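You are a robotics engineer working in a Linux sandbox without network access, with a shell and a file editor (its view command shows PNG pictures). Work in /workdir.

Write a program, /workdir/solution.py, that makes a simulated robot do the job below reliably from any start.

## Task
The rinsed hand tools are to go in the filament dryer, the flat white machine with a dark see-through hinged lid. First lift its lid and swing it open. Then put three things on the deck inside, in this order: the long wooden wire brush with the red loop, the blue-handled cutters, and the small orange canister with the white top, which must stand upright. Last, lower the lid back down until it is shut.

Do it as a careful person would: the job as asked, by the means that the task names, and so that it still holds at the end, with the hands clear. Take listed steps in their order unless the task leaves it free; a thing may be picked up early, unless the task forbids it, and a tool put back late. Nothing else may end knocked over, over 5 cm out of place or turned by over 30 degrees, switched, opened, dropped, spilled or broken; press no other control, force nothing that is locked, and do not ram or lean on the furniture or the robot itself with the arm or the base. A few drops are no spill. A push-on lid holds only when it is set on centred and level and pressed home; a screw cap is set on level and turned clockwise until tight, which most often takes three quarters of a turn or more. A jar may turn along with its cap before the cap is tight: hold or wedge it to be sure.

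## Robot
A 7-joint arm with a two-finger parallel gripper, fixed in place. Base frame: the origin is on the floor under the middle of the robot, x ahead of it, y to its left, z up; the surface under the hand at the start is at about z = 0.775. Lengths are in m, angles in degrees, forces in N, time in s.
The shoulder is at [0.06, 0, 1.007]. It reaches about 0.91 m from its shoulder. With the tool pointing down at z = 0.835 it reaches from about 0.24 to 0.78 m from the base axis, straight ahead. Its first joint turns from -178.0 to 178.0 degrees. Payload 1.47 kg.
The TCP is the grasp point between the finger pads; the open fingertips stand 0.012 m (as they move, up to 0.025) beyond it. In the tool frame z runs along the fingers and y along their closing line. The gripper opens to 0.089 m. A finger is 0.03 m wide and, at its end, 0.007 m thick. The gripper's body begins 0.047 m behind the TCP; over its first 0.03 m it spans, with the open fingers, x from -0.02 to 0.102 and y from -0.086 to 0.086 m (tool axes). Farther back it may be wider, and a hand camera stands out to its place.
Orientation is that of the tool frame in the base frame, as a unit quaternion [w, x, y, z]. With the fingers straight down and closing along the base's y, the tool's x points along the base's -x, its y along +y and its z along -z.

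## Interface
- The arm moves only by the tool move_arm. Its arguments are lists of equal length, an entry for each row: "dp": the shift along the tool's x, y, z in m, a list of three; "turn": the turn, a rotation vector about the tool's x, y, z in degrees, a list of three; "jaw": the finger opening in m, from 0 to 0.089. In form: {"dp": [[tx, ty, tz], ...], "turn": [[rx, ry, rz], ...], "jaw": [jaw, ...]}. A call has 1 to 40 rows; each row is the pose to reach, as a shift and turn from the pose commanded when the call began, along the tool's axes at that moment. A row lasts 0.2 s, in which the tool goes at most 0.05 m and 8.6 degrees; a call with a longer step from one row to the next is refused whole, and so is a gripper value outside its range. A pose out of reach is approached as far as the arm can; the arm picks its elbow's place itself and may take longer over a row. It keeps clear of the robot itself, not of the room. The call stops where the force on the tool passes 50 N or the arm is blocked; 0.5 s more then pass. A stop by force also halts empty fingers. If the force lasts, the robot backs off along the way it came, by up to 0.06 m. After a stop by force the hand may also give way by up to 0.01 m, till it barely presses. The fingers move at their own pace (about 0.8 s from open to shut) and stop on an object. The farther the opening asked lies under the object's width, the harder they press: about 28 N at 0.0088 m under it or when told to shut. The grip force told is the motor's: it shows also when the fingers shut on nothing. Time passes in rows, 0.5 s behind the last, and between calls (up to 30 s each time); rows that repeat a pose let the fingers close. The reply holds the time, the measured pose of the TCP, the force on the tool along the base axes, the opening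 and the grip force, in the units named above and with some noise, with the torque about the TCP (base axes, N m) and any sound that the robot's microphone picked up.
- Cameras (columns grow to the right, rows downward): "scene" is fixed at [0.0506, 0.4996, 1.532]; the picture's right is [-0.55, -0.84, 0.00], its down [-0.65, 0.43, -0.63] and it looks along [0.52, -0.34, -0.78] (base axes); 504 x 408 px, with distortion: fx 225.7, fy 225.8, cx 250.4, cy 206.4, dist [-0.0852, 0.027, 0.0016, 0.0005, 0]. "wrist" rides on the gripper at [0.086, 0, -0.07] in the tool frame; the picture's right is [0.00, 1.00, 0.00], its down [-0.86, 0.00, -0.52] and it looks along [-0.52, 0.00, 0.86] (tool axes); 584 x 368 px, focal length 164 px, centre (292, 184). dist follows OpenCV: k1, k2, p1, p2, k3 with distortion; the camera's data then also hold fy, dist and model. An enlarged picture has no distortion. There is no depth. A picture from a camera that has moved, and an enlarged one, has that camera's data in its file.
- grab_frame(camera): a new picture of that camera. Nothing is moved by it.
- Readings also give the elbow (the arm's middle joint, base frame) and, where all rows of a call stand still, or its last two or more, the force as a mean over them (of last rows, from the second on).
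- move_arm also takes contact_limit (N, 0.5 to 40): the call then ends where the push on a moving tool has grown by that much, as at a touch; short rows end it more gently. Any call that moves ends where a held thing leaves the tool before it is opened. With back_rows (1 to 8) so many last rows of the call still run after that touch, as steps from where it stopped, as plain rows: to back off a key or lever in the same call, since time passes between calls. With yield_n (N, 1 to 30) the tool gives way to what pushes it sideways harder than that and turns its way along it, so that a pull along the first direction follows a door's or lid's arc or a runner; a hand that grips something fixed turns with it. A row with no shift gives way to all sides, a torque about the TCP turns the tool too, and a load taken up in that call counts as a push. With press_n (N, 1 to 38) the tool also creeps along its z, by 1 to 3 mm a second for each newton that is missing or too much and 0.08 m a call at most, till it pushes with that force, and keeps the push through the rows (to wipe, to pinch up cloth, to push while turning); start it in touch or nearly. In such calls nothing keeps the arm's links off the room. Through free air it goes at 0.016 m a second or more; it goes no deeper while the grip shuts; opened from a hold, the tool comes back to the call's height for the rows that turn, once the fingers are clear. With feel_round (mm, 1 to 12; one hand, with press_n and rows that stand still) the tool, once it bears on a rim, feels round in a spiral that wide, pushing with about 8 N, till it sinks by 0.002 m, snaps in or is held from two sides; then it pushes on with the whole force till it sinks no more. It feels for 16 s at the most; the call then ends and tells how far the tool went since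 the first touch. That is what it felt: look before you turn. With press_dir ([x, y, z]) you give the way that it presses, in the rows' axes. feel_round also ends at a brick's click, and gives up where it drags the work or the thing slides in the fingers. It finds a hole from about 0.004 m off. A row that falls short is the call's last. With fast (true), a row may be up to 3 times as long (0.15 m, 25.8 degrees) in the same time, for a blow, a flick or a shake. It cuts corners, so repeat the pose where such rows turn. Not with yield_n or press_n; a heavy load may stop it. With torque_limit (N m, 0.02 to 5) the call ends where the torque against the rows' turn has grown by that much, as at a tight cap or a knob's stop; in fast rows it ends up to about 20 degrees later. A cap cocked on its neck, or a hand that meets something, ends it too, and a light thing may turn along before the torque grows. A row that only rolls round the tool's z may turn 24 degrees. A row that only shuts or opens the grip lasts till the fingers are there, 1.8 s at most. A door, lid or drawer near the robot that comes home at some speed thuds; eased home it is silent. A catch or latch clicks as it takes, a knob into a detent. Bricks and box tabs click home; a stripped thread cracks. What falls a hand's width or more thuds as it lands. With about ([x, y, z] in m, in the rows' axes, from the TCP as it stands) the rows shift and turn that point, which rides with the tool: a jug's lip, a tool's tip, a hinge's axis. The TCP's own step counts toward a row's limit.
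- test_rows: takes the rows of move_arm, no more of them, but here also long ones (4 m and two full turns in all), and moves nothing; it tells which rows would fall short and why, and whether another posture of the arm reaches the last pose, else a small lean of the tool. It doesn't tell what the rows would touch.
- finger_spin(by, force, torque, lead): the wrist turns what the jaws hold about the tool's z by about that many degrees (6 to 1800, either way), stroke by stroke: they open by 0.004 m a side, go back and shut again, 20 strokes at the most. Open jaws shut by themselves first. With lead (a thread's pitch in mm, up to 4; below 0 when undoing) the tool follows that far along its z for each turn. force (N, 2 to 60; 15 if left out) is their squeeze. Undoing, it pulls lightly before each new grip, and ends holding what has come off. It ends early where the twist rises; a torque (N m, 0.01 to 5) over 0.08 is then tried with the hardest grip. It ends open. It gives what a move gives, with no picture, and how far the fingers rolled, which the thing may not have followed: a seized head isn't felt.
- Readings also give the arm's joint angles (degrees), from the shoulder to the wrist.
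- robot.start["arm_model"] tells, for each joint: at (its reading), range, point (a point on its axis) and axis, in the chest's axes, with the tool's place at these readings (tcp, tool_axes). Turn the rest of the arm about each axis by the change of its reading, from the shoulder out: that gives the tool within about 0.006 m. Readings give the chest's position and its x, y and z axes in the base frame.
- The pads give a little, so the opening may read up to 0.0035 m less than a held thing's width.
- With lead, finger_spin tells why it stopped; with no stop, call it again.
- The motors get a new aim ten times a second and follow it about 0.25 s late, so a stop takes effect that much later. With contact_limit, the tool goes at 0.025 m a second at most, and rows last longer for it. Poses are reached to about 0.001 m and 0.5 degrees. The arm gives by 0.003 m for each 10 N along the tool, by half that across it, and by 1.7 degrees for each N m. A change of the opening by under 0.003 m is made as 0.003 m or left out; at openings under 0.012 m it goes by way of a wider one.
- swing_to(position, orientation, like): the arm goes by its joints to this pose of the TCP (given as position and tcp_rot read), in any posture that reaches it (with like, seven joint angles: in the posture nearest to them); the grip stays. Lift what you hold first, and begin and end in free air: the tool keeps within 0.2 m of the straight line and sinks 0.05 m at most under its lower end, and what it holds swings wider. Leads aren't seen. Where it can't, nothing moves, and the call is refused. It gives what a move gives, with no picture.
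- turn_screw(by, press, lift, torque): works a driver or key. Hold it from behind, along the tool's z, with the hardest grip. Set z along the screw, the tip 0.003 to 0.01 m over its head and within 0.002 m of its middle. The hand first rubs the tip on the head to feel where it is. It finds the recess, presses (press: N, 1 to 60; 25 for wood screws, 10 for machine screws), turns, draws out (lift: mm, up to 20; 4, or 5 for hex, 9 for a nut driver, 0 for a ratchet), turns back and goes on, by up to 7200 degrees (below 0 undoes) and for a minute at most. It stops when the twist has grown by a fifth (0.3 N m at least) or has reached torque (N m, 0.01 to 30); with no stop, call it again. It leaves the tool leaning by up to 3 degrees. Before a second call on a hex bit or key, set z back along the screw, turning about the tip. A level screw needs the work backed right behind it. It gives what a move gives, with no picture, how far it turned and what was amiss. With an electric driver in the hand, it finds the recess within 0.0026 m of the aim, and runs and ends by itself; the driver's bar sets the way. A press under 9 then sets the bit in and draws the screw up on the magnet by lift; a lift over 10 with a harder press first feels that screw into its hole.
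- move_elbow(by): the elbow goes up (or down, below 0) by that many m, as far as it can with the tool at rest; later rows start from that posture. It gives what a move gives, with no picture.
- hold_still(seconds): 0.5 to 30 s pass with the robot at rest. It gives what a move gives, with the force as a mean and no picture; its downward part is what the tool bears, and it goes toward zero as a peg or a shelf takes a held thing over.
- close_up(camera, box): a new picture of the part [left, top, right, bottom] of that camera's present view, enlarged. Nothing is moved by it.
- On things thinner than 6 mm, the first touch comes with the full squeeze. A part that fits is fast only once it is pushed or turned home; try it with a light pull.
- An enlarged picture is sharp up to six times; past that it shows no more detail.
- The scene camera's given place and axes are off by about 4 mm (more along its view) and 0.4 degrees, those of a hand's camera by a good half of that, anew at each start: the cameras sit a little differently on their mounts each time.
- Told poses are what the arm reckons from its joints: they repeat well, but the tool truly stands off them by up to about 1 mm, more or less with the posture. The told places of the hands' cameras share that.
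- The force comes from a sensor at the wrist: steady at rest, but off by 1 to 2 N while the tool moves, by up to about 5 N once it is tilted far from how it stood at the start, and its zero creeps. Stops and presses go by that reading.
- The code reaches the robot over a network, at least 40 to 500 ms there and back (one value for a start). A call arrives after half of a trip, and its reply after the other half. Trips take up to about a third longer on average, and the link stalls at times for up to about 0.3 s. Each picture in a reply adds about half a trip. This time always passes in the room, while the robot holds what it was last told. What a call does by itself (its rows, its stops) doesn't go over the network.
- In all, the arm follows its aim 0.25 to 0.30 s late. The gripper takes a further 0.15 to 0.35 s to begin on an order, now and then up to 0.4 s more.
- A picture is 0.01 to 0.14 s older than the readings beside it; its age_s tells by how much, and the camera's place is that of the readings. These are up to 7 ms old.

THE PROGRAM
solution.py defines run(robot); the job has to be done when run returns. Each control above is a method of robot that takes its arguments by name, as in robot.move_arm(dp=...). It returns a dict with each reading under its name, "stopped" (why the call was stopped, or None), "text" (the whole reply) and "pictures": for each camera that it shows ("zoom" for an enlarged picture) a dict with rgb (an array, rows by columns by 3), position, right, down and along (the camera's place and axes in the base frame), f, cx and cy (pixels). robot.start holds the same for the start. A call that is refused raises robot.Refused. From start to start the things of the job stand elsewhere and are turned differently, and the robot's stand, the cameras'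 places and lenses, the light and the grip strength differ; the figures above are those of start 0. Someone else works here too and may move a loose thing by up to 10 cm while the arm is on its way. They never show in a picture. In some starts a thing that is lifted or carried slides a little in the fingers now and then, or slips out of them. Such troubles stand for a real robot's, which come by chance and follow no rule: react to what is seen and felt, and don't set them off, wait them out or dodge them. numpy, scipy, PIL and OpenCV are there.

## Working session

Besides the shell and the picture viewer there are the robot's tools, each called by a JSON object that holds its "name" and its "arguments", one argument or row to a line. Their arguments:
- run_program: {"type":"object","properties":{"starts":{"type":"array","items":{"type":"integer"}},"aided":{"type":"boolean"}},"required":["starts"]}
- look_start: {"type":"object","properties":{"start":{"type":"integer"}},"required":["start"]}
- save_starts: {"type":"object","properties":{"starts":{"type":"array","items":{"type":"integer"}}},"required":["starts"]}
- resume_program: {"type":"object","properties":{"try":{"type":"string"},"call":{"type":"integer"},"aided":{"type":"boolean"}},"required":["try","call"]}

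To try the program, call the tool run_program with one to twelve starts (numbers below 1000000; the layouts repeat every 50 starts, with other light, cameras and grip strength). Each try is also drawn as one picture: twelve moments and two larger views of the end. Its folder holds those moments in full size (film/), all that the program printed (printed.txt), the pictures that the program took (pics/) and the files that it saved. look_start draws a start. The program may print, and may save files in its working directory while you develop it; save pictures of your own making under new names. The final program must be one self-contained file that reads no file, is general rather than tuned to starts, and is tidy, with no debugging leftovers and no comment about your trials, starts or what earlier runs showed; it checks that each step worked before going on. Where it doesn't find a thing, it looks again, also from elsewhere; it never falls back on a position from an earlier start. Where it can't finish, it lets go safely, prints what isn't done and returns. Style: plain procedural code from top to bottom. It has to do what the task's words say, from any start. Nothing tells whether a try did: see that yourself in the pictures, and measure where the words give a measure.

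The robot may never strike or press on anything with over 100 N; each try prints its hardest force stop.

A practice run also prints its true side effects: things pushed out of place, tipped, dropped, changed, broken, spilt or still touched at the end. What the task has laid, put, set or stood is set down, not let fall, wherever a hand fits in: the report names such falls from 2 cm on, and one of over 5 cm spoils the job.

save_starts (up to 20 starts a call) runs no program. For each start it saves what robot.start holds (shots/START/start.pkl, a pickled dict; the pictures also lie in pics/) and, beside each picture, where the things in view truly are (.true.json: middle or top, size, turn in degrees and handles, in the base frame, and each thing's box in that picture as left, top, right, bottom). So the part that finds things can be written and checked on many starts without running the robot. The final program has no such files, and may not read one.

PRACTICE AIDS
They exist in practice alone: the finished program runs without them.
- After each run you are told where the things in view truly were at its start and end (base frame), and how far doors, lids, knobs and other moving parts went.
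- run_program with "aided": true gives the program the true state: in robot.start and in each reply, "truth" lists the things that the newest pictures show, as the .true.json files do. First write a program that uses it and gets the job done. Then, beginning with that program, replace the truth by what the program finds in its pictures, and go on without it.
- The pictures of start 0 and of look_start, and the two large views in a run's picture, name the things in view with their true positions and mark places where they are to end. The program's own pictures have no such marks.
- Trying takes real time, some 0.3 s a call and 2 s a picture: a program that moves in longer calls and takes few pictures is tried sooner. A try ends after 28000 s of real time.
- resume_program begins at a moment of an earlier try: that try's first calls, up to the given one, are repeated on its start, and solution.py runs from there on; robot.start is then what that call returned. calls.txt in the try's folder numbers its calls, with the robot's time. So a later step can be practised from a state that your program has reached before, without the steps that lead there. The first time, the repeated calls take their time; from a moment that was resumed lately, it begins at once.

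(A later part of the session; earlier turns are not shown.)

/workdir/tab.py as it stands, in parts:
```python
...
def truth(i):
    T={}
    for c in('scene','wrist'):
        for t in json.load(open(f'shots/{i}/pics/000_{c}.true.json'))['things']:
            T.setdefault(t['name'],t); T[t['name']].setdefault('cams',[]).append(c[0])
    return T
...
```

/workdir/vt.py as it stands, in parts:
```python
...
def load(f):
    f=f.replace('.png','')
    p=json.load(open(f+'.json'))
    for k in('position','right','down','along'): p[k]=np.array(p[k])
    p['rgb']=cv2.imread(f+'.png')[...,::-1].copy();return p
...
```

```bash
cd /workdir && cat src/c_truth.py src/dbg.py mk_aided.sh mk_exp.sh fk.sh; cat shm.py sh.py; cat fake.py
```

```text
def from_truth(job, shape, truth):
    t = [t for t in truth if t['name'] == NAMES[shape.name]]
    if not t: return None
    p, R = true_pose(shape.name, t[0]); print('   true', shape.name, t[0]['centre'], t[0]['yaw'], t[0]['tilt'], t[0]['foot_top_z'])
    floor = BENCH if p[2] < 0.82 else 0.83
    if shape.name == 'canister' and t[0]['tilt'] > 30: raise Unfinished('canister lies ' + str(t[0]))
    job.seen[shape.name] = lying(shape, shape.rests[0], p[0], p[1], floor, yaw_of(R))
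    return job.seen[shape.name]
def yaw_of(R): return np.degrees(np.arctan2(-R[0, 1], R[1, 1]))
def glance_at_deck(job):
    r = debug_shot(job, 'held')
    for shape in job.shapes:
        if shape.name in job.seen: from_truth(job, shape, r['truth'])
def sight(job, shape, near):
    r = debug_shot(job, 'sight ' + shape.name)
    return from_truth(job, shape, r['truth'])
def search(job, shape):
    go_and_view(job, job.dryer.p + job.dryer.R @ (0.22, 0.2, -0.05), 0.38)
    t = sight(job, shape, None)
    if t is None: raise Unfinished('not found')
    return t
def survey(job):
    debug_keep(job, 'start', job.robot.start)
    job.dryer = d = true_dryer(TRUE['filament dryer lid'])
    for u, v in ((.239, .566), (.444, .564), (.038, .554)):
        c = d.p + d.R @ (u, v, 0); job.spools.append(cylinder(c[0], c[1], BENCH, .1, .066))
    c = d.p + d.R @ (.009, .402, 0); job.bottles.append(cylinder(c[0], c[1], BENCH, .038, .161))
    print(go_and_view(job, d.p + d.R @ (0.24, 0.33, -0.05), 0.40))
    r = debug_shot(job, 'strip')
    for shape in job.shapes: from_truth(job, shape, r['truth'])
    print(go_and_view(job, d.p + d.R @ (0.16, 0, 0.08), 0.30))
    debug_shot(job, 'dryer')
def look_at_handle(job):
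    debug_shot(job, 'handle'); L = TRUE['filament dryer lid']
    job.dryer = true_dryer(L); job.lid = L['now']
def look_at_deck(job):
    print(go_and_view(job, job.dryer.p + job.dryer.R @ (DECK + (0.02, 0, 0)), 0.27))
    r = debug_shot(job, 'deck'); L = TRUE['filament dryer lid']
    for shape in job.shapes: from_truth(job, shape, r['truth'])
    job.dryer = true_dryer(L); job.lid = L['now']; debug_state(job, 'deck')


import pickle, time
np.set_printoptions(precision=4, suppress=True, linewidth=200)
SHOTS = []
TRUE = {}
def debug(*a): print(*a)
def debug_truth(reply):
    for t in reply.get('truth', []): TRUE[t['name']] = t
def debug_state(job, tag):
    r = job.reply; debug_truth(r); L = TRUE.get('filament dryer lid', {})
    extra = [v for k, v in r.items() if k.startswith('out of') or 'sound' in k or 'hear' in k]
    print(f"{r['clock']:6.1f} #{job.robot._n} {tag} | p {r['position']} F {r['wrist_force']} w {r['gripper_width']} q {np.round(r['joint angles']).astype(int).tolist()} lid {L.get('now')} {L.get('pivot')}", (r['stopped'] or '')[:70], *extra)
def debug_swing(job, q):
    if np.abs(job.q - q).max() > 3: print('   swing off', np.round(job.q - q), 'at', np.round(q))
def debug_keep(job, tag, reply):
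    debug_truth(reply)
    for cam, p in reply['pictures'].items():
        SHOTS.append(dict(tag=tag, cam=cam, pic={k: v for k, v in p.items() if k != 'rgb'}, png=cv2.imencode('.png', p['rgb'])[1], truth=reply.get('truth'), all=dict(TRUE), jaw=reply.get('gripper_width', job.reply['gripper_width']), q=job.q))
def debug_shot(job, tag):
    r = job.robot.grab_frame(camera='wrist'); debug_keep(job, tag, r); return r
def debug_placed(job, shape, spot):
    t = job.seen.get(shape.name)
    print('   placed', shape.name, t and (job.dryer.R.T @ (t.p - spot), 'wall', wall_gap(job, shape, t.p[None], t.R[None])))
def debug_save(): pickle.dump(SHOTS, open('shots.pkl', 'wb'))
NAMES = dict(brush='brass brush', cutters='flush cutters', canister='spent desiccant canister')
def true_pose(name, t):
    c = np.array(t['centre'])
    if name == 'canister': return c, np.eye(3)
    R = turn(UP, t['yaw'] + 90)
    return c + R @ ((0, 0.0025, -0.005) if name == 'brush' else (0, 0.021, 0)), R
def true_dryer(L):
    a = np.array(L['axis']); p = np.array(L['pivot'])
    return SimpleNamespace(p=np.array([p[0], p[1], BENCH + HINGE_HEIGHT]), R=turn(UP, np.degrees(np.arctan2(a[0], -a[1]))))
cat src/head.py src/a_kin.py src/b_move.py src/c_truth.py src/d_job.py src/dbg.py > solution.py
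sh mk_aided.sh; cat $1 >> solution.py
export OMP_NUM_THREADS=1 OPENBLAS_NUM_THREADS=1; (python3 fake.py $(seq -s, 0 19) q > /tmp/f1.txt 2>&1 &  python3 fake.py $(seq -s, 20 39) q > /tmp/f2.txt 2>&1; wait); cat /tmp/f1.txt /tmp/f2.txt | grep -E "=====|pick|None|no way|Not done|FAKE|False|Error|place |cpu|handle way" | sed 's/\[ *[-0-9. ]*\] \([0-9.]*\)$/\1/; s/array//; s/np.float64//g' | awk '{ if ($1=="=====") printf "\n%s ", $2; else if ($1=="pick") {printf "| %s ", $0} else if ($1=="place") {printf "pl %.1f ", $2} else if ($1=="handle") {printf "H%s ", $NF} else printf "%s ", $0 }' | sed 's/\([0-9]\.[0-9]\)[0-9]*/\1/g; s/\. / /g; s/  */ /g; s/pick //g; s/[()]//g; s/\.\]/]/g; s/brush/B/g; s/cutters/C/g; s/canister/K/g'
"""montage of saved shots: shm.py out ncols crop(x0,y0,x1,y1|-) scale run:tag[:k] ..."""
import pickle,sys,cv2,numpy as np,glob
out,n,crop,sc=sys.argv[1],int(sys.argv[2]),sys.argv[3],float(sys.argv[4]);ims=[]
for a in sys.argv[5:]:
    r,tag,*k=a.split(':');S=pickle.load(open(glob.glob(f'runs/{r}')[0]+'/shots.pkl','rb'))
    L=[(i,s) for i,s in enumerate(S) if s['tag'].startswith(tag.replace('_',' '))]
    for i,s in ([L[int(j)] for j in k[0].split(',')] if k else L):
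        im=cv2.imdecode(s['png'],1)[...,::-1].copy()
        if crop!='-': x0,y0,x1,y1=map(int,crop.split(','));im=im[y0:y1,x0:x1]
        im=cv2.resize(im,None,fx=sc,fy=sc,interpolation=cv2.INTER_CUBIC);cv2.putText(im,f'{r} {i}',(2,12),0,.45,(0,255,255),1);ims.append(im)
H=max(i.shape[0] for i in ims);W=max(i.shape[1] for i in ims)
ims=[cv2.copyMakeBorder(i,0,H-i.shape[0],0,W-i.shape[1],0) for i in ims];ims+=[ims[0]*0]*(-len(ims)%n)
cv2.imwrite(out,np.vstack([np.hstack(ims[i:i+n]) for i in range(0,len(ims),n)]))
import pickle,sys
S=pickle.load(open(sys.argv[1]+'/shots.pkl','rb'))
for k,s in enumerate(S):
    print(k,s['tag'],s['cam'],[(t['name'][-8:],t['centre'],t.get('yaw'),t.get('tilt'),t.get('foot_top_z')) for t in s['truth'] or [] if t['name'] in('brass brush','flush cutters','spent desiccant canister')])
"""kinematic stand-in for the robot, to test the planning offline"""
import pickle,sys,time,json
src=open('solution.py').read();exec(src)
from tab import truth
class Fake:
    class Refused(Exception): pass
    def __init__(s,i):
        s.start=pickle.load(open(f'shots/{i}/start.pkl','rb'));s.T=truth(i);s.start['truth']=list(s.T.values());s.arm=load_arm(s.start)
        s.q=np.array(s.start['joint angles']);p,R,_,_=forward(s.arm,s.q);s.p,s.R=p[0],R[0];s.w=.089;s._n=0;s.held=None;s.t=0
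    def rep(s,**k):
        s._n+=1;x,y,z,w=Rotation.from_matrix(s.R).as_quat()
        return dict({'stopped':None,'clock':s.t,'position':np.round(s.p,4).tolist(),'tcp_rot':[w,x,y,z],'wrist_force':[0,0,0],'gripper_width':s.w,'joint angles':s.q.tolist(),'truth':list(s.T.values()),'pictures':{}},**k)
    def grab_frame(s,camera): return s.rep()
    def swing_to(s,position,orientation,like):
        s.q=np.array(like);p,R,_,_=forward(s.arm,s.q);s.p,s.R=p[0],R[0];s.t+=2;s.carry();return s.rep()
    def carry(s):
        L=s.T['filament dryer lid']
        if s.held=='lid':
            d=true_dryer(L);x,_,z=d.R.T@(s.p+.008*s.R[:,2]-d.p);L['now']=round(float(np.degrees(np.arctan2(z,x)-np.arctan2(.06,.285))),1)
        elif s.held:
            t=s.T[s.held];t['centre']=np.round(s.p+s.R@s.rel[0],3).tolist();t['yaw']=round(yaw_of(s.R@s.rel[1]))
    def move_arm(s,dp,turn,jaw,**k):
        p0,R0=s.p,s.R
        for d,t in zip(dp,turn):
            p,R=p0+R0@d,R0@Rotation.from_rotvec(np.radians(t)).as_matrix();s.t+=.2
            q,ok=inverse(s.arm,p,R,s.q[None],8)
            if not ok[0] or joint_room(s.arm,q)[0]<0: print('   FAKE OUT OF REACH',q);return s.rep(**{'out of reach':'x'})
            s.q,s.p,s.R=q[0],p,R;s.carry()
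        if jaw[-1]==0 and not s.held:
            n=min(NAMES.values(),key=lambda n:np.linalg.norm(s.T[n]['centre']-s.p))
            if s.p[2]>.885: s.held,s.w='lid',.011
            else:
                s.held,s.w=n,.044 if 'can' in n else .012;t=s.T[n];T=globals()['turn'];dy=0
                if 'cut' in n:
                    P,Q=true_pose('cutters',t);side=np.sign((s.p-P)@Q[:,1]);dy=(yaw_of(s.R@np.diag([1,-1,-1]))-(yaw_of(Q)-side*25.5)+90)%180-90
                if 'brush' in n and np.linalg.norm((t['centre']-s.p)[:2])>.03: dy=-12
                s.rel=(s.R.T@T(UP,dy)@(t['centre']-s.p),s.R.T@T(UP,t['yaw']+dy))
        elif jaw[-1]>0: s.held,s.w=None,jaw[-1]
        return s.rep()
debug_save=lambda:0
if len(sys.argv)>2: debug_state=lambda j,t:0
for i in map(int,sys.argv[1].split(',')):
    print('=====',i);t=time.time();f=Fake(i)
    try: run(f)
    except Unfinished as e: print('UNFINISHED',e)
    print('calls',f._n,'cpu',round(time.time()-t,1))
```

```bash
cd /workdir && ls runs | tail -20; for d in runs/011*; do echo == $d; grep -E "handle|lid [0-9.-]+ give|deck" $d/printed.txt | cut -c1-230 | tail -32 | head -22; done | head -80
```

```text
002_start1
004_start10
005_start10
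006_start10
007_start10
008_start10
009_start0
009_start10
009_start3
010_start0
011_start0
011_start14
011_start3
011_start36
011_start4
011_start5
== runs/011_start0
  37.0 #19 lid 75.0 give [0.0004 0.0003 0.0006] | p [0.4163, 0.2183, 1.1266] F [-0.8, 1.0, 0.0] w 0.0115 q [31, -20, -1, 114, 3, 75, -105] lid 74.8 [0.406, 0.208, 0.827] 
  40.0 #20 lid 86.0 give [0.0003 0.0005 0.0005] | p [0.3771, 0.1788, 1.128] F [1.6, -0.4, 6.0] w 0.0112 q [30, -32, -2, 123, 3, 76, -107] lid 87.0 [0.406, 0.209, 0.832] 
  42.3 #21 lid 88.0 give [0.0004 0.0002 0.0014] | p [0.3699, 0.1714, 1.1274] F [1.0, -0.2, 6.1] w 0.0112 q [30, -33, -2, 124, 3, 76, -107] lid 89.3 [0.406, 0.21, 0.833] 
  48.2 #25 handle left | p [0.3601, 0.1619, 1.1816] F [-0.5, -0.1, -0.1] w 0.0888 q [30, -33, -3, 115, 2, 85, -107] lid 89.4 [0.407, 0.21, 0.833] 
  54.1 #29 deck | p [0.5466, 0.2595, 1.0095] F [-0.1, -0.1, -0.8] w 0.0888 q [21, 16, 2, 90, 15, 76, -102] lid 89.4 [0.407, 0.21, 0.833] 
 107.7 #56 deck | p [0.514, 0.3811, 1.0096] F [0.0, -0.1, -0.4] w 0.0888 q [45, 36, -1, 60, -10, 95, 134] lid 88.7 [0.406, 0.21, 0.833] 
 150.0 #77 deck | p [0.4802, 0.3724, 1.01] F [-0.6, -0.2, -0.1] w 0.0888 q [47, 20, 0, 84, -15, 81, 110] lid 86.6 [0.406, 0.209, 0.832] 
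 195.1 #100 deck | p [0.5131, 0.3804, 1.0095] F [-0.6, -0.1, -0.4] w 0.0888 q [44, 35, 2, 60, -12, 95, 135] lid 86.3 [0.406, 0.209, 0.832] 
handle way (array([-1.  ,  0.  ,  0.  ,  0.15]), np.float64(0.0), np.float64(1.4868100319156814))
 211.8 #109 handle gripped | p [0.3756, 0.1791, 1.124] F [0.7, 0.3, 1.7] w 0.0112 q [24, -32, 2, 124, 5, 76, 71] lid 87.6 [0.406, 0.209, 0.832] 
 214.6 #110 lid 78.4 give [ 0.     -0.0001  0.0002] | p [0.4035, 0.2074, 1.1232] F [0.1, 0.7, 0.1] w 0.0115 q [24, -24, 4, 118, 5, 75, 72] lid 78.7 [0.406, 0.209, 0.828] stopped in row 5: the force on the tool changed by as much a
 219.7 #114 handle left | p [0.3942, 0.1983, 1.1823] F [0.1, 0.0, -0.5] w 0.0883 q [24, -23, 4, 107, 5, 85, 72] lid 76.7 [0.406, 0.209, 0.827] 
handle way (array([-1.  ,  0.  ,  0.  ,  0.15]), np.float64(0.0), np.float64(0.01621040201485878))
 230.1 #120 handle gripped | p [0.4098, 0.2126, 1.1261] F [0.4, 0.1, -0.2] w 0.0115 q [27, -22, 2, 116, 4, 75, 74] lid 76.7 [0.406, 0.209, 0.827] 
 232.8 #121 lid 86.0 give [ 0.     -0.     -0.0001] | p [0.3774, 0.1788, 1.127] F [1.6, 0.0, 6.2] w 0.0112 q [26, -32, 0, 123, 4, 76, 72] lid 86.9 [0.406, 0.21, 0.831] 
 235.1 #122 lid 88.0 give [ 0.0001 -0.0003  0.0008] | p [0.3702, 0.1718, 1.1262] F [1.2, 0.0, 6.2] w 0.0112 q [26, -34, 0, 125, 4, 76, 71] lid 89.3 [0.406, 0.211, 0.832] 
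 240.4 #126 handle left | p [0.359, 0.1622, 1.181] F [-0.3, -0.2, 0.0] w 0.0883 q [26, -33, 0, 115, 4, 85, 71] lid 89.3 [0.406, 0.211, 0.833] 
 245.7 #130 deck | p [0.4568, 0.3499, 1.01] F [-0.1, -0.2, -0.2] w 0.0883 q [41, 7, 6, 103, -17, 68, 84] lid 89.3 [0.406, 0.211, 0.833] 
handle way (array([-1.  ,  0.  ,  0.  ,  0.15]), np.float64(0.0), np.float64(1.4494233767810005))
 259.3 #138 handle gripped | p [0.3643, 0.1699, 1.1216] F [0.3, 0.3, 2.3] w 0.0112 q [24, -35, 1, 127, 5, 76, 70] lid 91.2 [0.406, 0.211, 0.834] 
 262.0 #139 lid 81.7 give [-0.0001 -0.      0.0003] | p [0.3919, 0.197, 1.1229] F [0.1, 0.4, -3.4] w 0.0112 q [24, -27, 3, 120, 5, 75, 72] lid 82.3 [0.406, 0.21, 0.83] stopped in row 5: the force on the tool changed by as much as 
 267.8 #143 handle left | p [0.382, 0.1872, 1.1842] F [-0.2, -0.1, 0.1] w 0.0888 q [24, -26, 3, 110, 5, 85, 72] lid 82.3 [0.406, 0.21, 0.83] 
== runs/011_start14
  37.2 #19 lid 75.0 give [0.0002 0.0004 0.0006] | p [0.4169, 0.2187, 1.1267] F [0.2, 0.8, 0.6] w 0.0116 q [29, -20, 0, 114, 3, 76, -106] lid 74.8 [0.406, 0.208, 0.827] 
  40.1 #20 lid 86.0 give [0.0002 0.0005 0.0007] | p [0.3772, 0.1783, 1.128] F [1.9, 0.0, 6.0] w 0.0112 q [30, -31, -3, 123, 3, 76, -107] lid 87.0 [0.406, 0.209, 0.831] 
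  42.1 #21 lid 88.0 give [0.0002 0.0003 0.0015] | p [0.3697, 0.171, 1.1271] F [1.6, 0.0, 6.1] w 0.0112 q [30, -34, -3, 125, 2, 76, -107] lid 89.4 [0.406, 0.21, 0.833] 
  47.6 #25 handle left | p [0.3603, 0.1617, 1.1814] F [0.1, 0.1, -0.3] w 0.0887 q [30, -33, -3, 115, 2, 86, -108] lid 89.5 [0.407, 0.21, 0.833] 
  54.1 #29 deck | p [0.5471, 0.2596, 1.0099] F [0.2, -0.1, -0.1] w 0.0887 q [22, 16, 0, 90, 16, 76, -102] lid 89.5 [0.407, 0.21, 0.833] 
  97.4 #51 deck | p [0.5149, 0.3806, 1.0098] F [0.0, 0.2, 0.0] w 0.0884 q [45, 36, 0, 59, -10, 96, 134] lid 89.4 [0.407, 0.21, 0.833] 
 129.2 #68 deck | p [0.5712, 0.283, 1.0104] F [0.0, 0.2, -0.1] w 0.0887 q [24, 30, 1, 68, 12, 91, -127] lid 89.4 [0.407, 0.21, 0.833] 
 168.3 #89 deck | p [0.514, 0.3812, 1.0101] F [0.0, 0.0, -0.3] w 0.0887 q [45, 36, -1, 59, -10, 96, 134] lid 86.7 [0.406, 0.209, 0.832] 
handle way (array([-1.  ,  0.  ,  0.  ,  0.15]), np.float64(0.0), np.float64(1.4980367151335914))
 179.8 #97 handle gripped | p [0.3738, 0.177, 1.1237] F [0.3, 0.4, 2.6] w 0.0112 q [27, -32, 0, 124, 4, 76, 72] lid 88.3 [0.406, 0.21, 0.832] 
 182.3 #98 lid 79.0 give [-0.     -0.      0.0004] | p [0.4014, 0.2048, 1.1235] F [-0.1, 0.9, -0.1] w 0.0116 q [28, -24, 1, 118, 4, 75, 73] lid 79.5 [0.406, 0.209, 0.828] stopped in row 5: the force on the tool changed by as much 
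 187.1 #102 handle left | p [0.3921, 0.1951, 1.185] F [0.2, 0.1, -0.2] w 0.0887 q [27, -24, 1, 107, 4, 85, 73] lid 76.7 [0.406, 0.209, 0.827] 
handle way (array([-1.  ,  0.  ,  0.  ,  0.15]), np.float64(0.0), np.float64(0.009806262131576253))
 195.3 #108 handle gripped | p [0.4101, 0.2131, 1.1258] F [0.3, 0.4, -0.1] w 0.0116 q [27, -22, 2, 116, 4, 75, 73] lid 76.6 [0.406, 0.209, 0.827] 
 197.8 #109 lid 86.0 give [-0.  0. -0.] | p [0.3768, 0.1792, 1.1268] F [2.2, 0.0, 5.9] w 0.0112 q [26, -32, 1, 124, 5, 76, 71] lid 87.1 [0.406, 0.21, 0.831] 
 199.8 #110 lid 88.0 give [ 0.0001 -0.0002  0.0008] | p [0.3697, 0.1718, 1.1259] F [1.5, 0.3, 6.2] w 0.0112 q [26, -34, 0, 125, 5, 76, 71] lid 89.4 [0.406, 0.211, 0.833] 
 205.4 #114 handle left | p [0.359, 0.1627, 1.1815] F [0.1, 0.2, -0.2] w 0.0884 q [25, -33, 0, 115, 5, 85, 71] lid 89.5 [0.406, 0.211, 0.833] 
 210.8 #118 deck | p [0.4574, 0.3491, 1.0112] F [0.4, 0.3, -0.1] w 0.0884 q [41, 7, 7, 103, -17, 67, 84] lid 89.5 [0.406, 0.211, 0.833] 
handle way (array([-1.  ,  0.  ,  0.  ,  0.15]), np.float64(0.0), np.float64(1.4622857085360395))
 224.0 #126 handle gripped | p [0.3642, 0.17, 1.1209] F [1.0, 1.0, 1.5] w 0.0112 q [26, -35, 0, 127, 5, 76, 71] lid 91.3 [0.406, 0.211, 0.834] 
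 226.2 #127 lid 83.1 give [-0.     -0.      0.0002] | p [0.3869, 0.192, 1.1224] F [1.5, -0.1, -4.0] w 0.0112 q [26, -28, 2, 121, 5, 75, 72] lid 84.0 [0.406, 0.21, 0.83] stopped in row 4: the force on the tool changed by as much as
 232.1 #131 handle left | p [0.3765, 0.1823, 1.1838] F [0.4, 0.2, 0.0] w 0.0887 q [25, -28, 1, 111, 5, 85, 72] lid 83.9 [0.406, 0.21, 0.83] 
== runs/011_start3
  35.0 #18 lid 75.0 give [0.0012 0.001  0.0014] | p [0.4511, 0.184, 1.1266] F [-0.1, 0.5, 0.6] w 0.0117 q [30, -20, -1, 115, -7, 71, -104] lid 74.8 [0.441, 0.172, 0.827] 
  37.8 #19 lid 86.0 give [0.0012 0.001  0.0016] | p [0.4126, 0.1442, 1.1279] F [2.3, 0.8, 6.1] w 0.0111 q [29, -31, -3, 124, -7, 72, -106] lid 86.8 [0.442, 0.174, 0.831] 
  39.8 #20 lid 88.0 give [0.0013 0.0008 0.0025] | p [0.4048, 0.137, 1.1276] F [1.4, 0.4, 5.9] w 0.0111 q [29, -33, -3, 126, -7, 72, -106] lid 89.3 [0.442, 0.174, 0.833] 
  44.7 #24 handle left | p [0.3876, 0.1352, 1.1813] F [-0.4, 0.2, -0.2] w 0.0885 q [30, -33, -2, 117, -7, 81, -106] lid 89.3 [0.442, 0.174, 0.833] 
  50.3 #28 deck | p [0.5826, 0.2219, 1.0094] F [0.5, 0.2, -0.4] w 0.0885 q [17, 20, 0, 84, 15, 79, -106] lid 89.3 [0.442, 0.174, 0.833] 
  93.6 #51 deck | p [0.5492, 0.345, 1.0091] F [-0.5, 0.3, -0.6] w 0.0888 q [40, 36, -1, 59, -11, 94, 130] lid 89.2 [0.442, 0.174, 0.833] 
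 127.3 #69 deck | p [0.6055, 0.2474, 1.0109] F [0.2, 0.1, 0.0] w 0.0888 q [20, 36, 0, 59, 12, 95, -131] lid 89.1 [0.442, 0.174, 0.833] 
 164.8 #89 deck | p [0.6061, 0.2478, 1.0102] F [0.1, 0.5, -0.2] w 0.0888 q [20, 36, -1, 58, 12, 95, -131] lid 86.7 [0.442, 0.174, 0.832] 
handle way (array([  1.  , -10.  ,   0.  ,   0.15]), np.float64(0.0), np.float64(1.680160865714016))
 179.0 #98 handle gripped | p [0.4091, 0.1436, 1.1229] F [0.8, 1.3, 1.0] w 0.0111 q [27, -32, -1, 126, -6, 71, -106] lid 88.1 [0.442, 0.174, 0.832] 
 181.4 #99 lid 79.5 give [-0.     -0.      0.0002] | p [0.4347, 0.1694, 1.1231] F [-0.9, 0.2, -0.7] w 0.0117 q [27, -24, 0, 119, -6, 71, -105] lid 79.9 [0.441, 0.174, 0.829] stopped in row 4: the force on the tool changed by as mu
 186.1 #103 handle left | p [0.4184, 0.1673, 1.1841] F [-0.2, 0.4, -0.8] w 0.0888 q [28, -24, 1, 109, -6, 81, -105] lid 76.6 [0.441, 0.173, 0.827] 
handle way (array([1.  , 0.  , 0.  , 0.15]), np.float64(0.0), np.float64(0.0387060779417659))
 194.5 #109 handle gripped | p [0.4457, 0.1776, 1.1258] F [0.1, 0.2, 0.1] w 0.0117 q [22, -18, 0, 112, 5, 75, -113] lid 76.6 [0.441, 0.173, 0.827] 
 197.0 #110 lid 86.0 give [-0.  0.  0.] | p [0.4118, 0.1443, 1.1268] F [2.1, 0.1, 5.8] w 0.0111 q [21, -28, -2, 121, 5, 75, -116] lid 87.2 [0.441, 0.175, 0.832] 
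 199.0 #111 lid 88.0 give [-0.     -0.0002  0.0008] | p [0.4047, 0.1372, 1.1261] F [1.8, 0.2, 5.8] w 0.0111 q [21, -30, -2, 122, 5, 75, -116] lid 89.5 [0.441, 0.175, 0.833] 
 203.7 #115 handle left | p [0.3949, 0.1276, 1.1807] F [0.2, -0.1, 0.1] w 0.0888 q [21, -29, -3, 113, 4, 85, -116] lid 89.5 [0.442, 0.175, 0.833] 
 209.3 #119 deck | p [0.5824, 0.2243, 1.0108] F [0.3, 0.8, -0.2] w 0.0888 q [19, 21, -2, 83, 16, 80, -106] lid 89.5 [0.442, 0.175, 0.833] 
handle way (array([  1.  , -10.  ,   0.  ,   0.15]), np.float64(0.0), np.float64(1.6355670513777207))
 222.5 #127 handle gripped | p [0.3988, 0.1345, 1.1208] F [1.2, 1.8, 1.2] w 0.0111 q [26, -35, -1, 128, -6, 71, -107] lid 91.4 [0.442, 0.175, 0.834] 
 224.6 #128 lid 83.5 give [-0.0001  0.      0.0002] | p [0.4205, 0.1558, 1.1224] F [0.3, 1.3, -4.6] w 0.0111 q [26, -28, 0, 122, -6, 71, -106] lid 84.4 [0.441, 0.175, 0.831] stopped in row 4: the force on the tool changed by as mu
 229.5 #132 handle left | p [0.4032, 0.1538, 1.183] F [-0.5, 0.3, -0.4] w 0.0888 q [27, -29, 1, 113, -6, 81, -106] lid 84.5 [0.441, 0.174, 0.831] 
== runs/011_start36
  44.7 #20 lid 86.0 give [-0.      0.001   0.0009] | p [0.3763, 0.1787, 1.1277] F [2.1, -0.6, 6.9] w 0.0112 q [31, -32, -3, 123, 2, 76, -107] lid 87.1 [0.406, 0.209, 0.832] 
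  47.0 #21 lid 88.0 give [0.0001 0.0008 0.0019] | p [0.3698, 0.1716, 1.127] F [1.0, -0.3, 6.6] w 0.0112 q [31, -34, -3, 125, 2, 76, -107] lid 89.3 [0.406, 0.21, 0.832] 
  52.9 #25 handle left | p [0.36, 0.1622, 1.1818] F [-0.3, -0.3, 0.4] w 0.0888 q [31, -33, -3, 115, 2, 86, -108] lid 89.3 [0.407, 0.21, 0.833] 
  59.0 #29 deck | p [0.5476, 0.2597, 1.0102] F [0.0, -0.1, -0.2] w 0.0888 q [21, 16, 1, 90, 15, 76, -102] lid 89.3 [0.407, 0.21, 0.833] 
 111.3 #51 deck | p [0.5143, 0.3816, 1.0093] F [0.2, -0.4, -0.5] w 0.0888 q [45, 36, -1, 60, -10, 95, 134] lid 89.1 [0.407, 0.21, 0.833] 
 150.1 #71 deck | p [0.5148, 0.3813, 1.01] F [0.3, -0.6, 0.3] w 0.0888 q [45, 36, -1, 59, -10, 96, 134] lid 89.1 [0.407, 0.21, 0.833] 
 189.0 #90 deck | p [0.571, 0.2835, 1.0095] F [0.6, 0.1, 0.0] w 0.0888 q [23, 31, 2, 68, 11, 90, -126] lid 89.0 [0.406, 0.21, 0.833] 
 228.8 #110 deck | p [0.5699, 0.2837, 1.0104] F [0.9, 0.4, 0.4] w 0.0888 q [26, 30, -3, 68, 13, 91, -128] lid 86.4 [0.406, 0.209, 0.832] 
handle way (array([1.  , 0.  , 0.  , 0.15]), np.float64(0.0), np.float64(1.4339684969143298))
 246.2 #119 handle gripped | p [0.3749, 0.1786, 1.1238] F [1.2, 0.3, 2.8] w 0.0112 q [27, -32, 0, 124, 4, 75, -108] lid 87.9 [0.406, 0.21, 0.832] 
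```

```bash
cd /workdir && python3 -c "
from tab import truth
import json
T=truth(0)
for k,v in T.items(): print(k, v)
" | cut -c1-600; cat tab.py lib.py | head -60; ls runs/011_start0 runs/011_start0/film
```

```text
filament dryer lid {'name': 'filament dryer lid', 'centre': [0.502, 0.304, 0.888], 'handles': [[0.607, 0.409, 0.887]], 'moves': 'turns', 'axis': [0.71, -0.71, 0.0], 'pivot': [0.406, 0.208, 0.827], 'now': -0.0, 'shut_open': [0.0, 100.0], 'box': [184, 181, 269, 257], 'cams': ['s', 'w']}
brass brush {'name': 'brass brush', 'centre': [0.304, 0.79, 0.788], 'size': [0.041, 0.208, 0.022], 'yaw': 45.0, 'tilt': 5, 'foot_top_z': [0.774, 0.802], 'box': [98, 315, 144, 394], 'cams': ['s', 'w']}
flush cutters {'name': 'flush cutters', 'centre': [0.4, 0.591, 0.78], 'size': [0.061, 0.122, 0.01], 'yaw': 11.0, 'tilt': 0, 'foot_top_z': [0.775, 0.785], 'box': [160, 272, 185, 310], 'cams': ['s', 'w']}
spent desiccant canister {'name': 'spent desiccant canister', 'centre': [0.515, 0.689, 0.801], 'size': [0.045, 0.045, 0.052], 'yaw': 133.0, 'tilt': 0, 'foot_top_z': [0.775, 0.827], 'box': [122, 266, 142, 284], 'cams': ['s', 'w']}
import json,pickle,numpy as np,os
def truth(i):
    T={}
    for c in('scene','wrist'):
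        for t in json.load(open(f'shots/{i}/pics/000_{c}.true.json'))['things']:
            T.setdefault(t['name'],t); T[t['name']].setdefault('cams',[]).append(c[0])
    return T
if __name__=='__main__':
  for i in range(50):
    if not os.path.exists(f'shots/{i}'): continue
    s=pickle.load(open(f'shots/{i}/start.pkl','rb'))
    T=truth(i)
    L=T['filament dryer lid'];p=np.array(L['pivot']);h=np.array(L['handles'][0]);u=(h-p)[:2];yaw=np.degrees(np.arctan2(u[1],u[0]));yaw=round(yaw/5)*5
    c,sn=np.cos(np.radians(yaw)),np.sin(np.radians(yaw));R=np.array([[c,sn],[-sn,c]])
    f=lambda q:np.round(R@(np.array(q[:2])-p[:2]),3)
    o=f'{i:2d} piv {p[:2]} yaw {yaw} base {f([0,0])} '
    for n,k in(('brass brush','B'),('flush cutters','C'),('spent desiccant canister','K')):
        if n in T: o+=f"{k} {f(T[n]['centre'])} y{(T[n]['yaw']-yaw+180)%360-180:.0f} r{np.hypot(T[n]['centre'][0]-.06,T[n]['centre'][1]):.2f} "
        else: o+=k+' none '
    print(o,'cam',np.round(s['pictures']['scene']['position'],2),'j1',s['joint angles'][0])
import numpy as np, cv2, pickle
from scipy.spatial.transform import Rotation as Rot
def rot_of(r):
    w,x,y,z=r['tcp_rot']; return Rot.from_quat([x,y,z,w]).as_matrix()
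def quat_of(R):
    x,y,z,w=Rot.from_matrix(R).as_quat(); return [float(w),float(x),float(y),float(z)]
def rv(v): return Rot.from_rotvec(np.radians(v)).as_matrix()
def down(yaw):
    return rv([0,0,yaw])@np.diag([-1.,1,-1])
class S: pass
def short(r): return any(k.startswith('out of reach') for k in r)
def init(robot):
    S.r=robot.start; S.p=np.array(S.r['position']); S.R=rot_of(S.r); S.jaw=0.089; S.n=0
def took(r,p=None,R=None):
    S.r=r
    if p is None or r['stopped'] or short(r): S.p=np.array(r['position']); S.R=rot_of(r)
    else: S.p,S.R=p,R
    return r
def path(robot,poses,jaw=None,step=0.045,ang=8.,**kw):
    if jaw is not None: S.jaw=jaw
    rows=[];p0,R0=S.p,S.R
    for p,R in poses:
        p=np.array(p,float)
        w=Rot.from_matrix(R0.T@R).as_rotvec()
        n=max(1,int(np.ceil(max(np.linalg.norm(p-p0)/step,np.degrees(np.linalg.norm(w))/ang))))
        for k in range(1,n+1): rows.append((p0+(p-p0)*k/n,R0@Rot.from_rotvec(w*k/n).as_matrix()))
        p0,R0=p,R
    for a in range(0,len(rows),40):
        ch=rows[a:a+40]
        r=robot.move_arm(dp=[(S.R.T@(p-S.p)).tolist() for p,R in ch],turn=[np.degrees(Rot.from_matrix(S.R.T@R).as_rotvec()).tolist() for p,R in ch],jaw=[S.jaw]*len(ch),**kw)
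        took(r,*ch[-1])
        if r['stopped'] or short(r): print('STOP',r['text']);break
    return r
def go(robot,p,R=None,**kw): return path(robot,[(p,S.R if R is None else R)],**kw)
def thing(r,name):
    for t in r['truth']:
        if t['name']==name: return t
def dframe(r):
    L=thing(r,'filament dryer lid');p=np.array(L['pivot']);a=L['axis'];yaw=round(np.degrees(np.arctan2(a[0],-a[1]))/5)*5
    D=rv([0,0,yaw]);o=np.array([p[0],p[1],0]);return o,D,yaw
runs/011_start0:
calls.txt
film
film.png
pics
printed.txt
shots.pkl
solution.py

runs/011_start0/film:
00_0s.png
01_16s.png
02_42s.png
03_60s.png
04_79s.png
05_106s.png
06_130s.png
07_163s.png
08_192s.png
09_228s.png
10_284s.png
11_316s.png
```

View /workdir/start0/pics/000_scene.png

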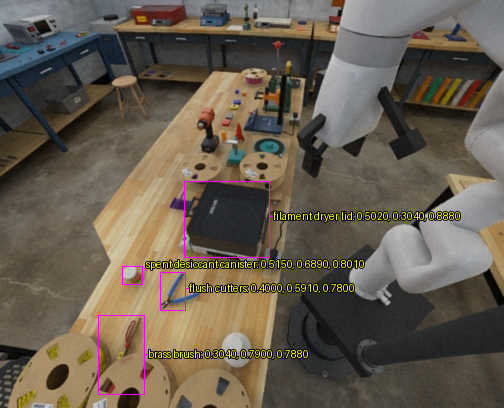

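```bash
cd /workdir && python3 shm.py v/m1.png 3 - 1 011_start0:start 011_start0:strip 011_start0:dryer 011_start0:handle:0 011_start0:deck:0,3 011_start0:sight_brush 011_start0:sight_cutters 011_start0:sight_can 011_start0:held:0,2 && python3 -c "
import pickle,numpy as np
for i in range(0,40,3):
    s=pickle.load(open(f'shots/{i}/start.pkl','rb'))
    for c,p in s['pictures'].items(): print(i,c,p['rgb'].shape,{k:(np.round(v,3).tolist() if not isinstance(v,str) else v) for k,v in p.items() if k not in('rgb','right','down','along','position')})
"
```

```text
0 scene (408, 504, 3) {'f': 225.7, 'cx': 250.4, 'cy': 206.4, 'fy': 225.8, 'dist': [-0.085, 0.027, 0.002, 0.0, 0.0], 'model': 'radial', 'age_s': 0.1}
0 wrist (368, 584, 3) {'f': 164.0, 'cx': 292.0, 'cy': 184.0, 'age_s': 0.119}
3 scene (408, 504, 3) {'f': 202.9, 'cx': 250.4, 'cy': 206.4, 'fy': 203.0, 'dist': [-0.085, 0.027, 0.002, 0.0, 0.0], 'model': 'radial', 'age_s': 0.079}
3 wrist (368, 584, 3) {'f': 164.0, 'cx': 292.0, 'cy': 184.0, 'age_s': 0.017}
6 scene (408, 504, 3) {'f': 209.9, 'cx': 250.4, 'cy': 206.4, 'fy': 210.0, 'dist': [-0.085, 0.027, 0.002, 0.0, 0.0], 'model': 'radial', 'age_s': 0.045}
6 wrist (368, 584, 3) {'f': 164.0, 'cx': 292.0, 'cy': 184.0, 'age_s': 0.049}
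9 scene (408, 504, 3) {'f': 229.6, 'cx': 250.4, 'cy': 206.4, 'fy': 229.7, 'dist': [-0.085, 0.027, 0.002, 0.0, 0.0], 'model': 'radial', 'age_s': 0.116}
9 wrist (368, 584, 3) {'f': 164.0, 'cx': 292.0, 'cy': 184.0, 'age_s': 0.106}
12 scene (408, 504, 3) {'f': 278.1, 'cx': 250.4, 'cy': 206.4, 'fy': 278.2, 'dist': [-0.085, 0.027, 0.002, 0.0, 0.0], 'model': 'radial', 'age_s': 0.021}
12 wrist (368, 584, 3) {'f': 164.0, 'cx': 292.0, 'cy': 184.0, 'age_s': 0.047}
15 scene (408, 504, 3) {'f': 273.4, 'cx': 250.4, 'cy': 206.4, 'fy': 273.5, 'dist': [-0.085, 0.027, 0.002, 0.0, 0.0], 'model': 'radial', 'age_s': 0.051}
15 wrist (368, 584, 3) {'f': 164.0, 'cx': 292.0, 'cy': 184.0, 'age_s': 0.039}
18 scene (408, 504, 3) {'f': 242.6, 'cx': 250.4, 'cy': 206.4, 'fy': 242.7, 'dist': [-0.085, 0.027, 0.002, 0.0, 0.0], 'model': 'radial', 'age_s': 0.017}
18 wrist (368, 584, 3) {'f': 164.0, 'cx': 292.0, 'cy': 184.0, 'age_s': 0.019}
21 scene (408, 504, 3) {'f': 236.7, 'cx': 250.4, 'cy': 206.4, 'fy': 236.8, 'dist': [-0.085, 0.027, 0.002, 0.0, 0.0], 'model': 'radial', 'age_s': 0.084}
21 wrist (368, 584, 3) {'f': 164.0, 'cx': 292.0, 'cy': 184.0, 'age_s': 0.067}
24 scene (408, 504, 3) {'f': 239.0, 'cx': 250.4, 'cy': 206.4, 'fy': 239.1, 'dist': [-0.085, 0.027, 0.002, 0.0, 0.0], 'model': 'radial', 'age_s': 0.123}
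24 wrist (368, 584, 3) {'f': 164.0, 'cx': 292.0, 'cy': 184.0, 'age_s': 0.1}
27 scene (408, 504, 3) {'f': 225.5, 'cx': 250.4, 'cy': 206.4, 'fy': 225.5, 'dist': [-0.085, 0.027, 0.002, 0.0, 0.0], 'model': 'radial', 'age_s': 0.037}
27 wrist (368, 584, 3) {'f': 164.0, 'cx': 292.0, 'cy': 184.0, 'age_s': 0.031}
30 scene (408, 504, 3) {'f': 226.4, 'cx': 250.4, 'cy': 206.4, 'fy': 226.5, 'dist': [-0.085, 0.027, 0.002, 0.0, 0.0], 'model': 'radial', 'age_s': 0.028}
30 wrist (368, 584, 3) {'f': 164.0, 'cx': 292.0, 'cy': 184.0, 'age_s': 0.047}
33 scene (408, 504, 3) {'f': 227.2, 'cx': 250.4, 'cy': 206.4, 'fy': 227.3, 'dist': [-0.085, 0.027, 0.002, 0.0, 0.0], 'model': 'radial', 'age_s': 0.1}
33 wrist (368, 584, 3) {'f': 164.0, 'cx': 292.0, 'cy': 184.0, 'age_s': 0.095}
36 scene (408, 504, 3) {'f': 186.0, 'cx': 250.4, 'cy': 206.4, 'fy': 186.0, 'dist': [-0.085, 0.027, 0.002, 0.0, 0.0], 'model': 'radial', 'age_s': 0.101}
36 wrist (368, 584, 3) {'f': 164.0, 'cx': 292.0, 'cy': 184.0, 'age_s': 0.114}
39 scene (408, 504, 3) {'f': 202.7, 'cx': 250.4, 'cy': 206.4, 'fy': 202.7, 'dist': [-0.085, 0.027, 0.002, 0.0, 0.0], 'model': 'radial', 'age_s': 0.015}
39 wrist (368, 584, 3) {'f': 164.0, 'cx': 292.0, 'cy': 184.0, 'age_s': 0.032}
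```

View /workdir/v/m1.png

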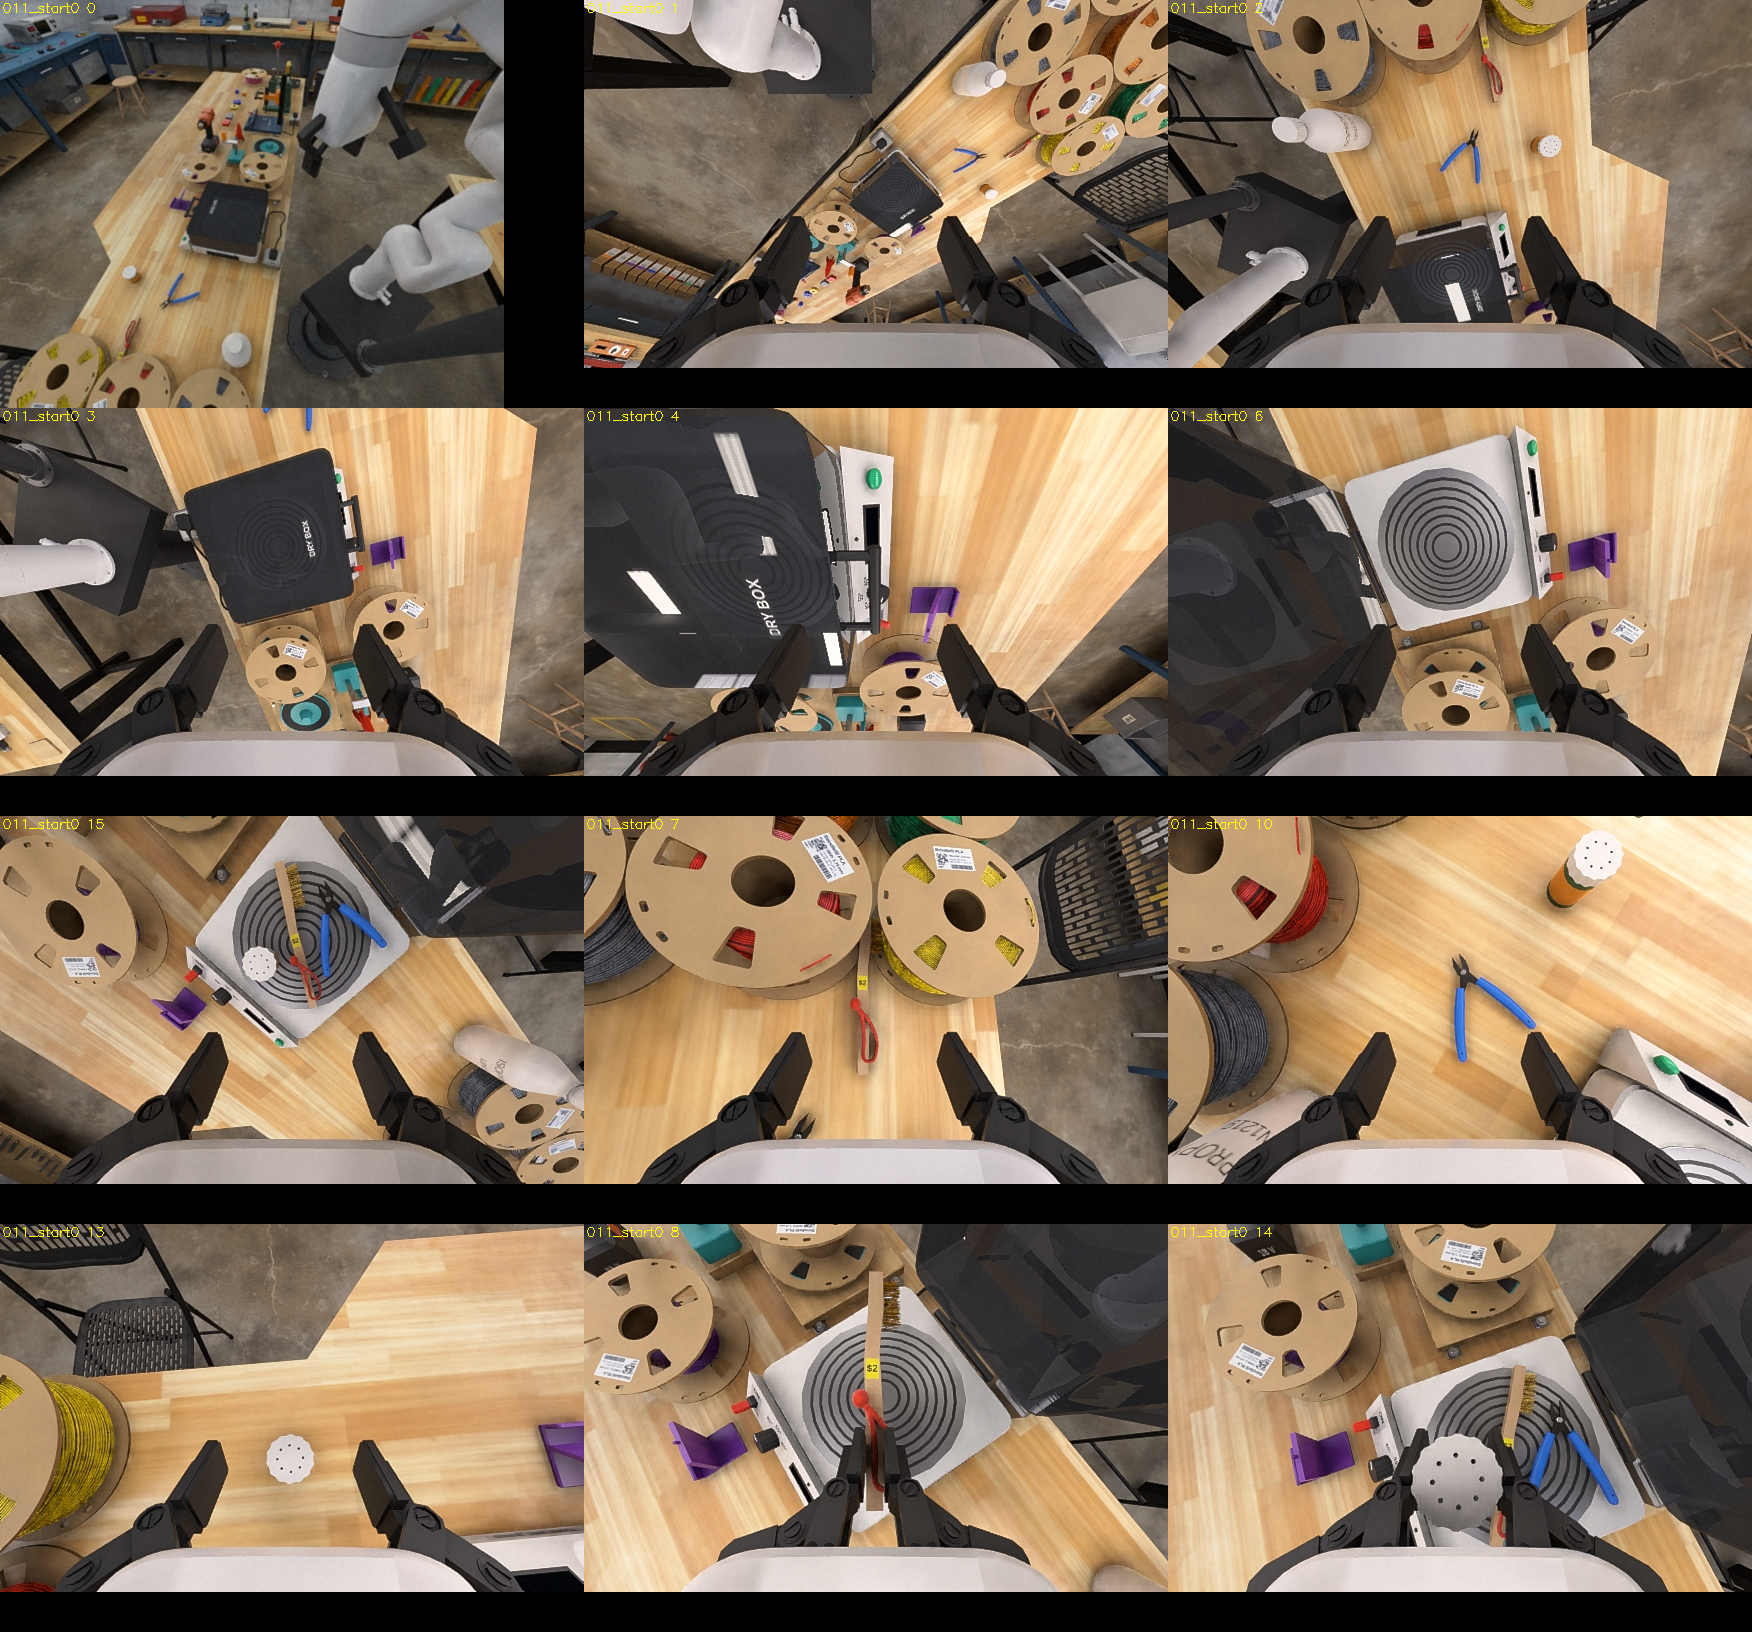

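```bash
cd /workdir && cat > t9.py <<'E'
import pickle,numpy as np,cv2
from tab import truth
np.set_printoptions(precision=3,suppress=True,linewidth=200)
W=[];Sx=[]
for i in range(40):
    s=pickle.load(open(f'shots/{i}/start.pkl','rb'));T=truth(i);o=f"{i} z{T['filament dryer lid']['pivot'][2]} {s['chest position'][2]} "
    for c,p in s['pictures'].items():
        im=p['rgb'];h=cv2.cvtColor(im,cv2.COLOR_RGB2HSV);m=(h[...,0]>8)&(h[...,0]<26)&(h[...,1]>50)&(h[...,1]<170);m&=h[...,2]>np.percentile(h[...,2][m],50)
        md=np.median(im[m],0);o+=f' {c} {md} {md/md[1]} {m.mean():.2f}'
        (W if c=='wrist' else Sx).append(im)
    if i%2==0:print(o)
cv2.imwrite('v/m1.png',np.vstack([np.hstack([cv2.resize(w,None,fx=.62,fy=.62,interpolation=cv2.INTER_AREA) for w in W[k:k+5]]) for k in range(0,40,5)])[...,::-1])
cv2.imwrite('v/m2.png',np.vstack([np.hstack([cv2.resize(w,None,fx=.5,fy=.5,interpolation=cv2.INTER_AREA) for w in Sx[k:k+7]]) for k in range(0,35,7)])[...,::-1])
E
python3 t9.py
```

```text
0 z0.827 1.0071  scene [166. 139. 100.] [1.194 1.    0.719] 0.24 wrist [200. 162. 117.] [1.235 1.    0.722] 0.29
2 z0.827 1.007  scene [242. 205. 160.] [1.18 1.   0.78] 0.19 wrist [235. 197. 144.] [1.193 1.    0.731] 0.25
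4 z0.827 1.0071  scene [203. 173. 135.] [1.173 1.    0.78 ] 0.16 wrist [201. 176. 130.] [1.142 1.    0.739] 0.21
6 z0.827 1.0069  scene [211. 177. 131.] [1.192 1.    0.74 ] 0.23 wrist [194. 164. 123.] [1.183 1.    0.75 ] 0.19
8 z0.827 1.007  scene [211. 167. 121.] [1.263 1.    0.725] 0.36 wrist [196. 155. 112.] [1.265 1.    0.723] 0.27
10 z0.827 1.0069  scene [189. 165. 126.] [1.145 1.    0.764] 0.15 wrist [211. 171. 126.] [1.234 1.    0.737] 0.29
12 z0.827 1.007  scene [219. 192. 150.] [1.141 1.    0.781] 0.16 wrist [202. 169. 128.] [1.195 1.    0.757] 0.26
14 z0.827 1.007  scene [221. 187. 140.] [1.182 1.    0.749] 0.18 wrist [239. 204. 151.] [1.172 1.    0.74 ] 0.17
16 z0.827 1.007  scene [208. 164. 117.] [1.268 1.    0.713] 0.20 wrist [165. 132.  93.] [1.25  1.    0.705] 0.34
18 z0.827 1.007  scene [212. 174. 125.] [1.218 1.    0.718] 0.25 wrist [182. 153. 116.] [1.19  1.    0.758] 0.21
20 z0.827 1.0068  scene [194. 165. 125.] [1.176 1.    0.758] 0.15 wrist [217. 177. 130.] [1.226 1.    0.734] 0.25
22 z0.827 1.007  scene [233. 199. 154.] [1.171 1.    0.774] 0.14 wrist [220. 189. 146.] [1.164 1.    0.772] 0.17
24 z0.827 1.0071  scene [216. 177. 134.] [1.22  1.    0.757] 0.22 wrist [219. 181. 140.] [1.21  1.    0.773] 0.24
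26 z0.827 1.0071  scene [223. 189. 143.] [1.18  1.    0.757] 0.23 wrist [199. 173. 135.] [1.15 1.   0.78] 0.16
28 z0.827 1.0071  scene [188. 161. 125.] [1.168 1.    0.776] 0.12 wrist [217. 198. 157.] [1.096 1.    0.793] 0.09
30 z0.827 1.0067  scene [200. 170. 130.] [1.176 1.    0.765] 0.11 wrist [181. 144. 104.] [1.257 1.    0.722] 0.27
32 z0.827 1.0069  scene [231. 180. 130.] [1.283 1.    0.722] 0.33 wrist [223. 186. 139.] [1.199 1.    0.747] 0.24
34 z0.827 1.0071  scene [232. 193. 143.] [1.202 1.    0.741] 0.21 wrist [191. 156. 110.] [1.224 1.    0.705] 0.28
36 z0.827 1.007  scene [216. 177. 125.] [1.22  1.    0.706] 0.32 wrist [204. 170. 124.] [1.2   1.    0.729] 0.24
38 z0.827 1.007  scene [221. 185. 132.] [1.195 1.    0.714] 0.23 wrist [190. 154. 112.] [1.234 1.    0.727] 0.30
```

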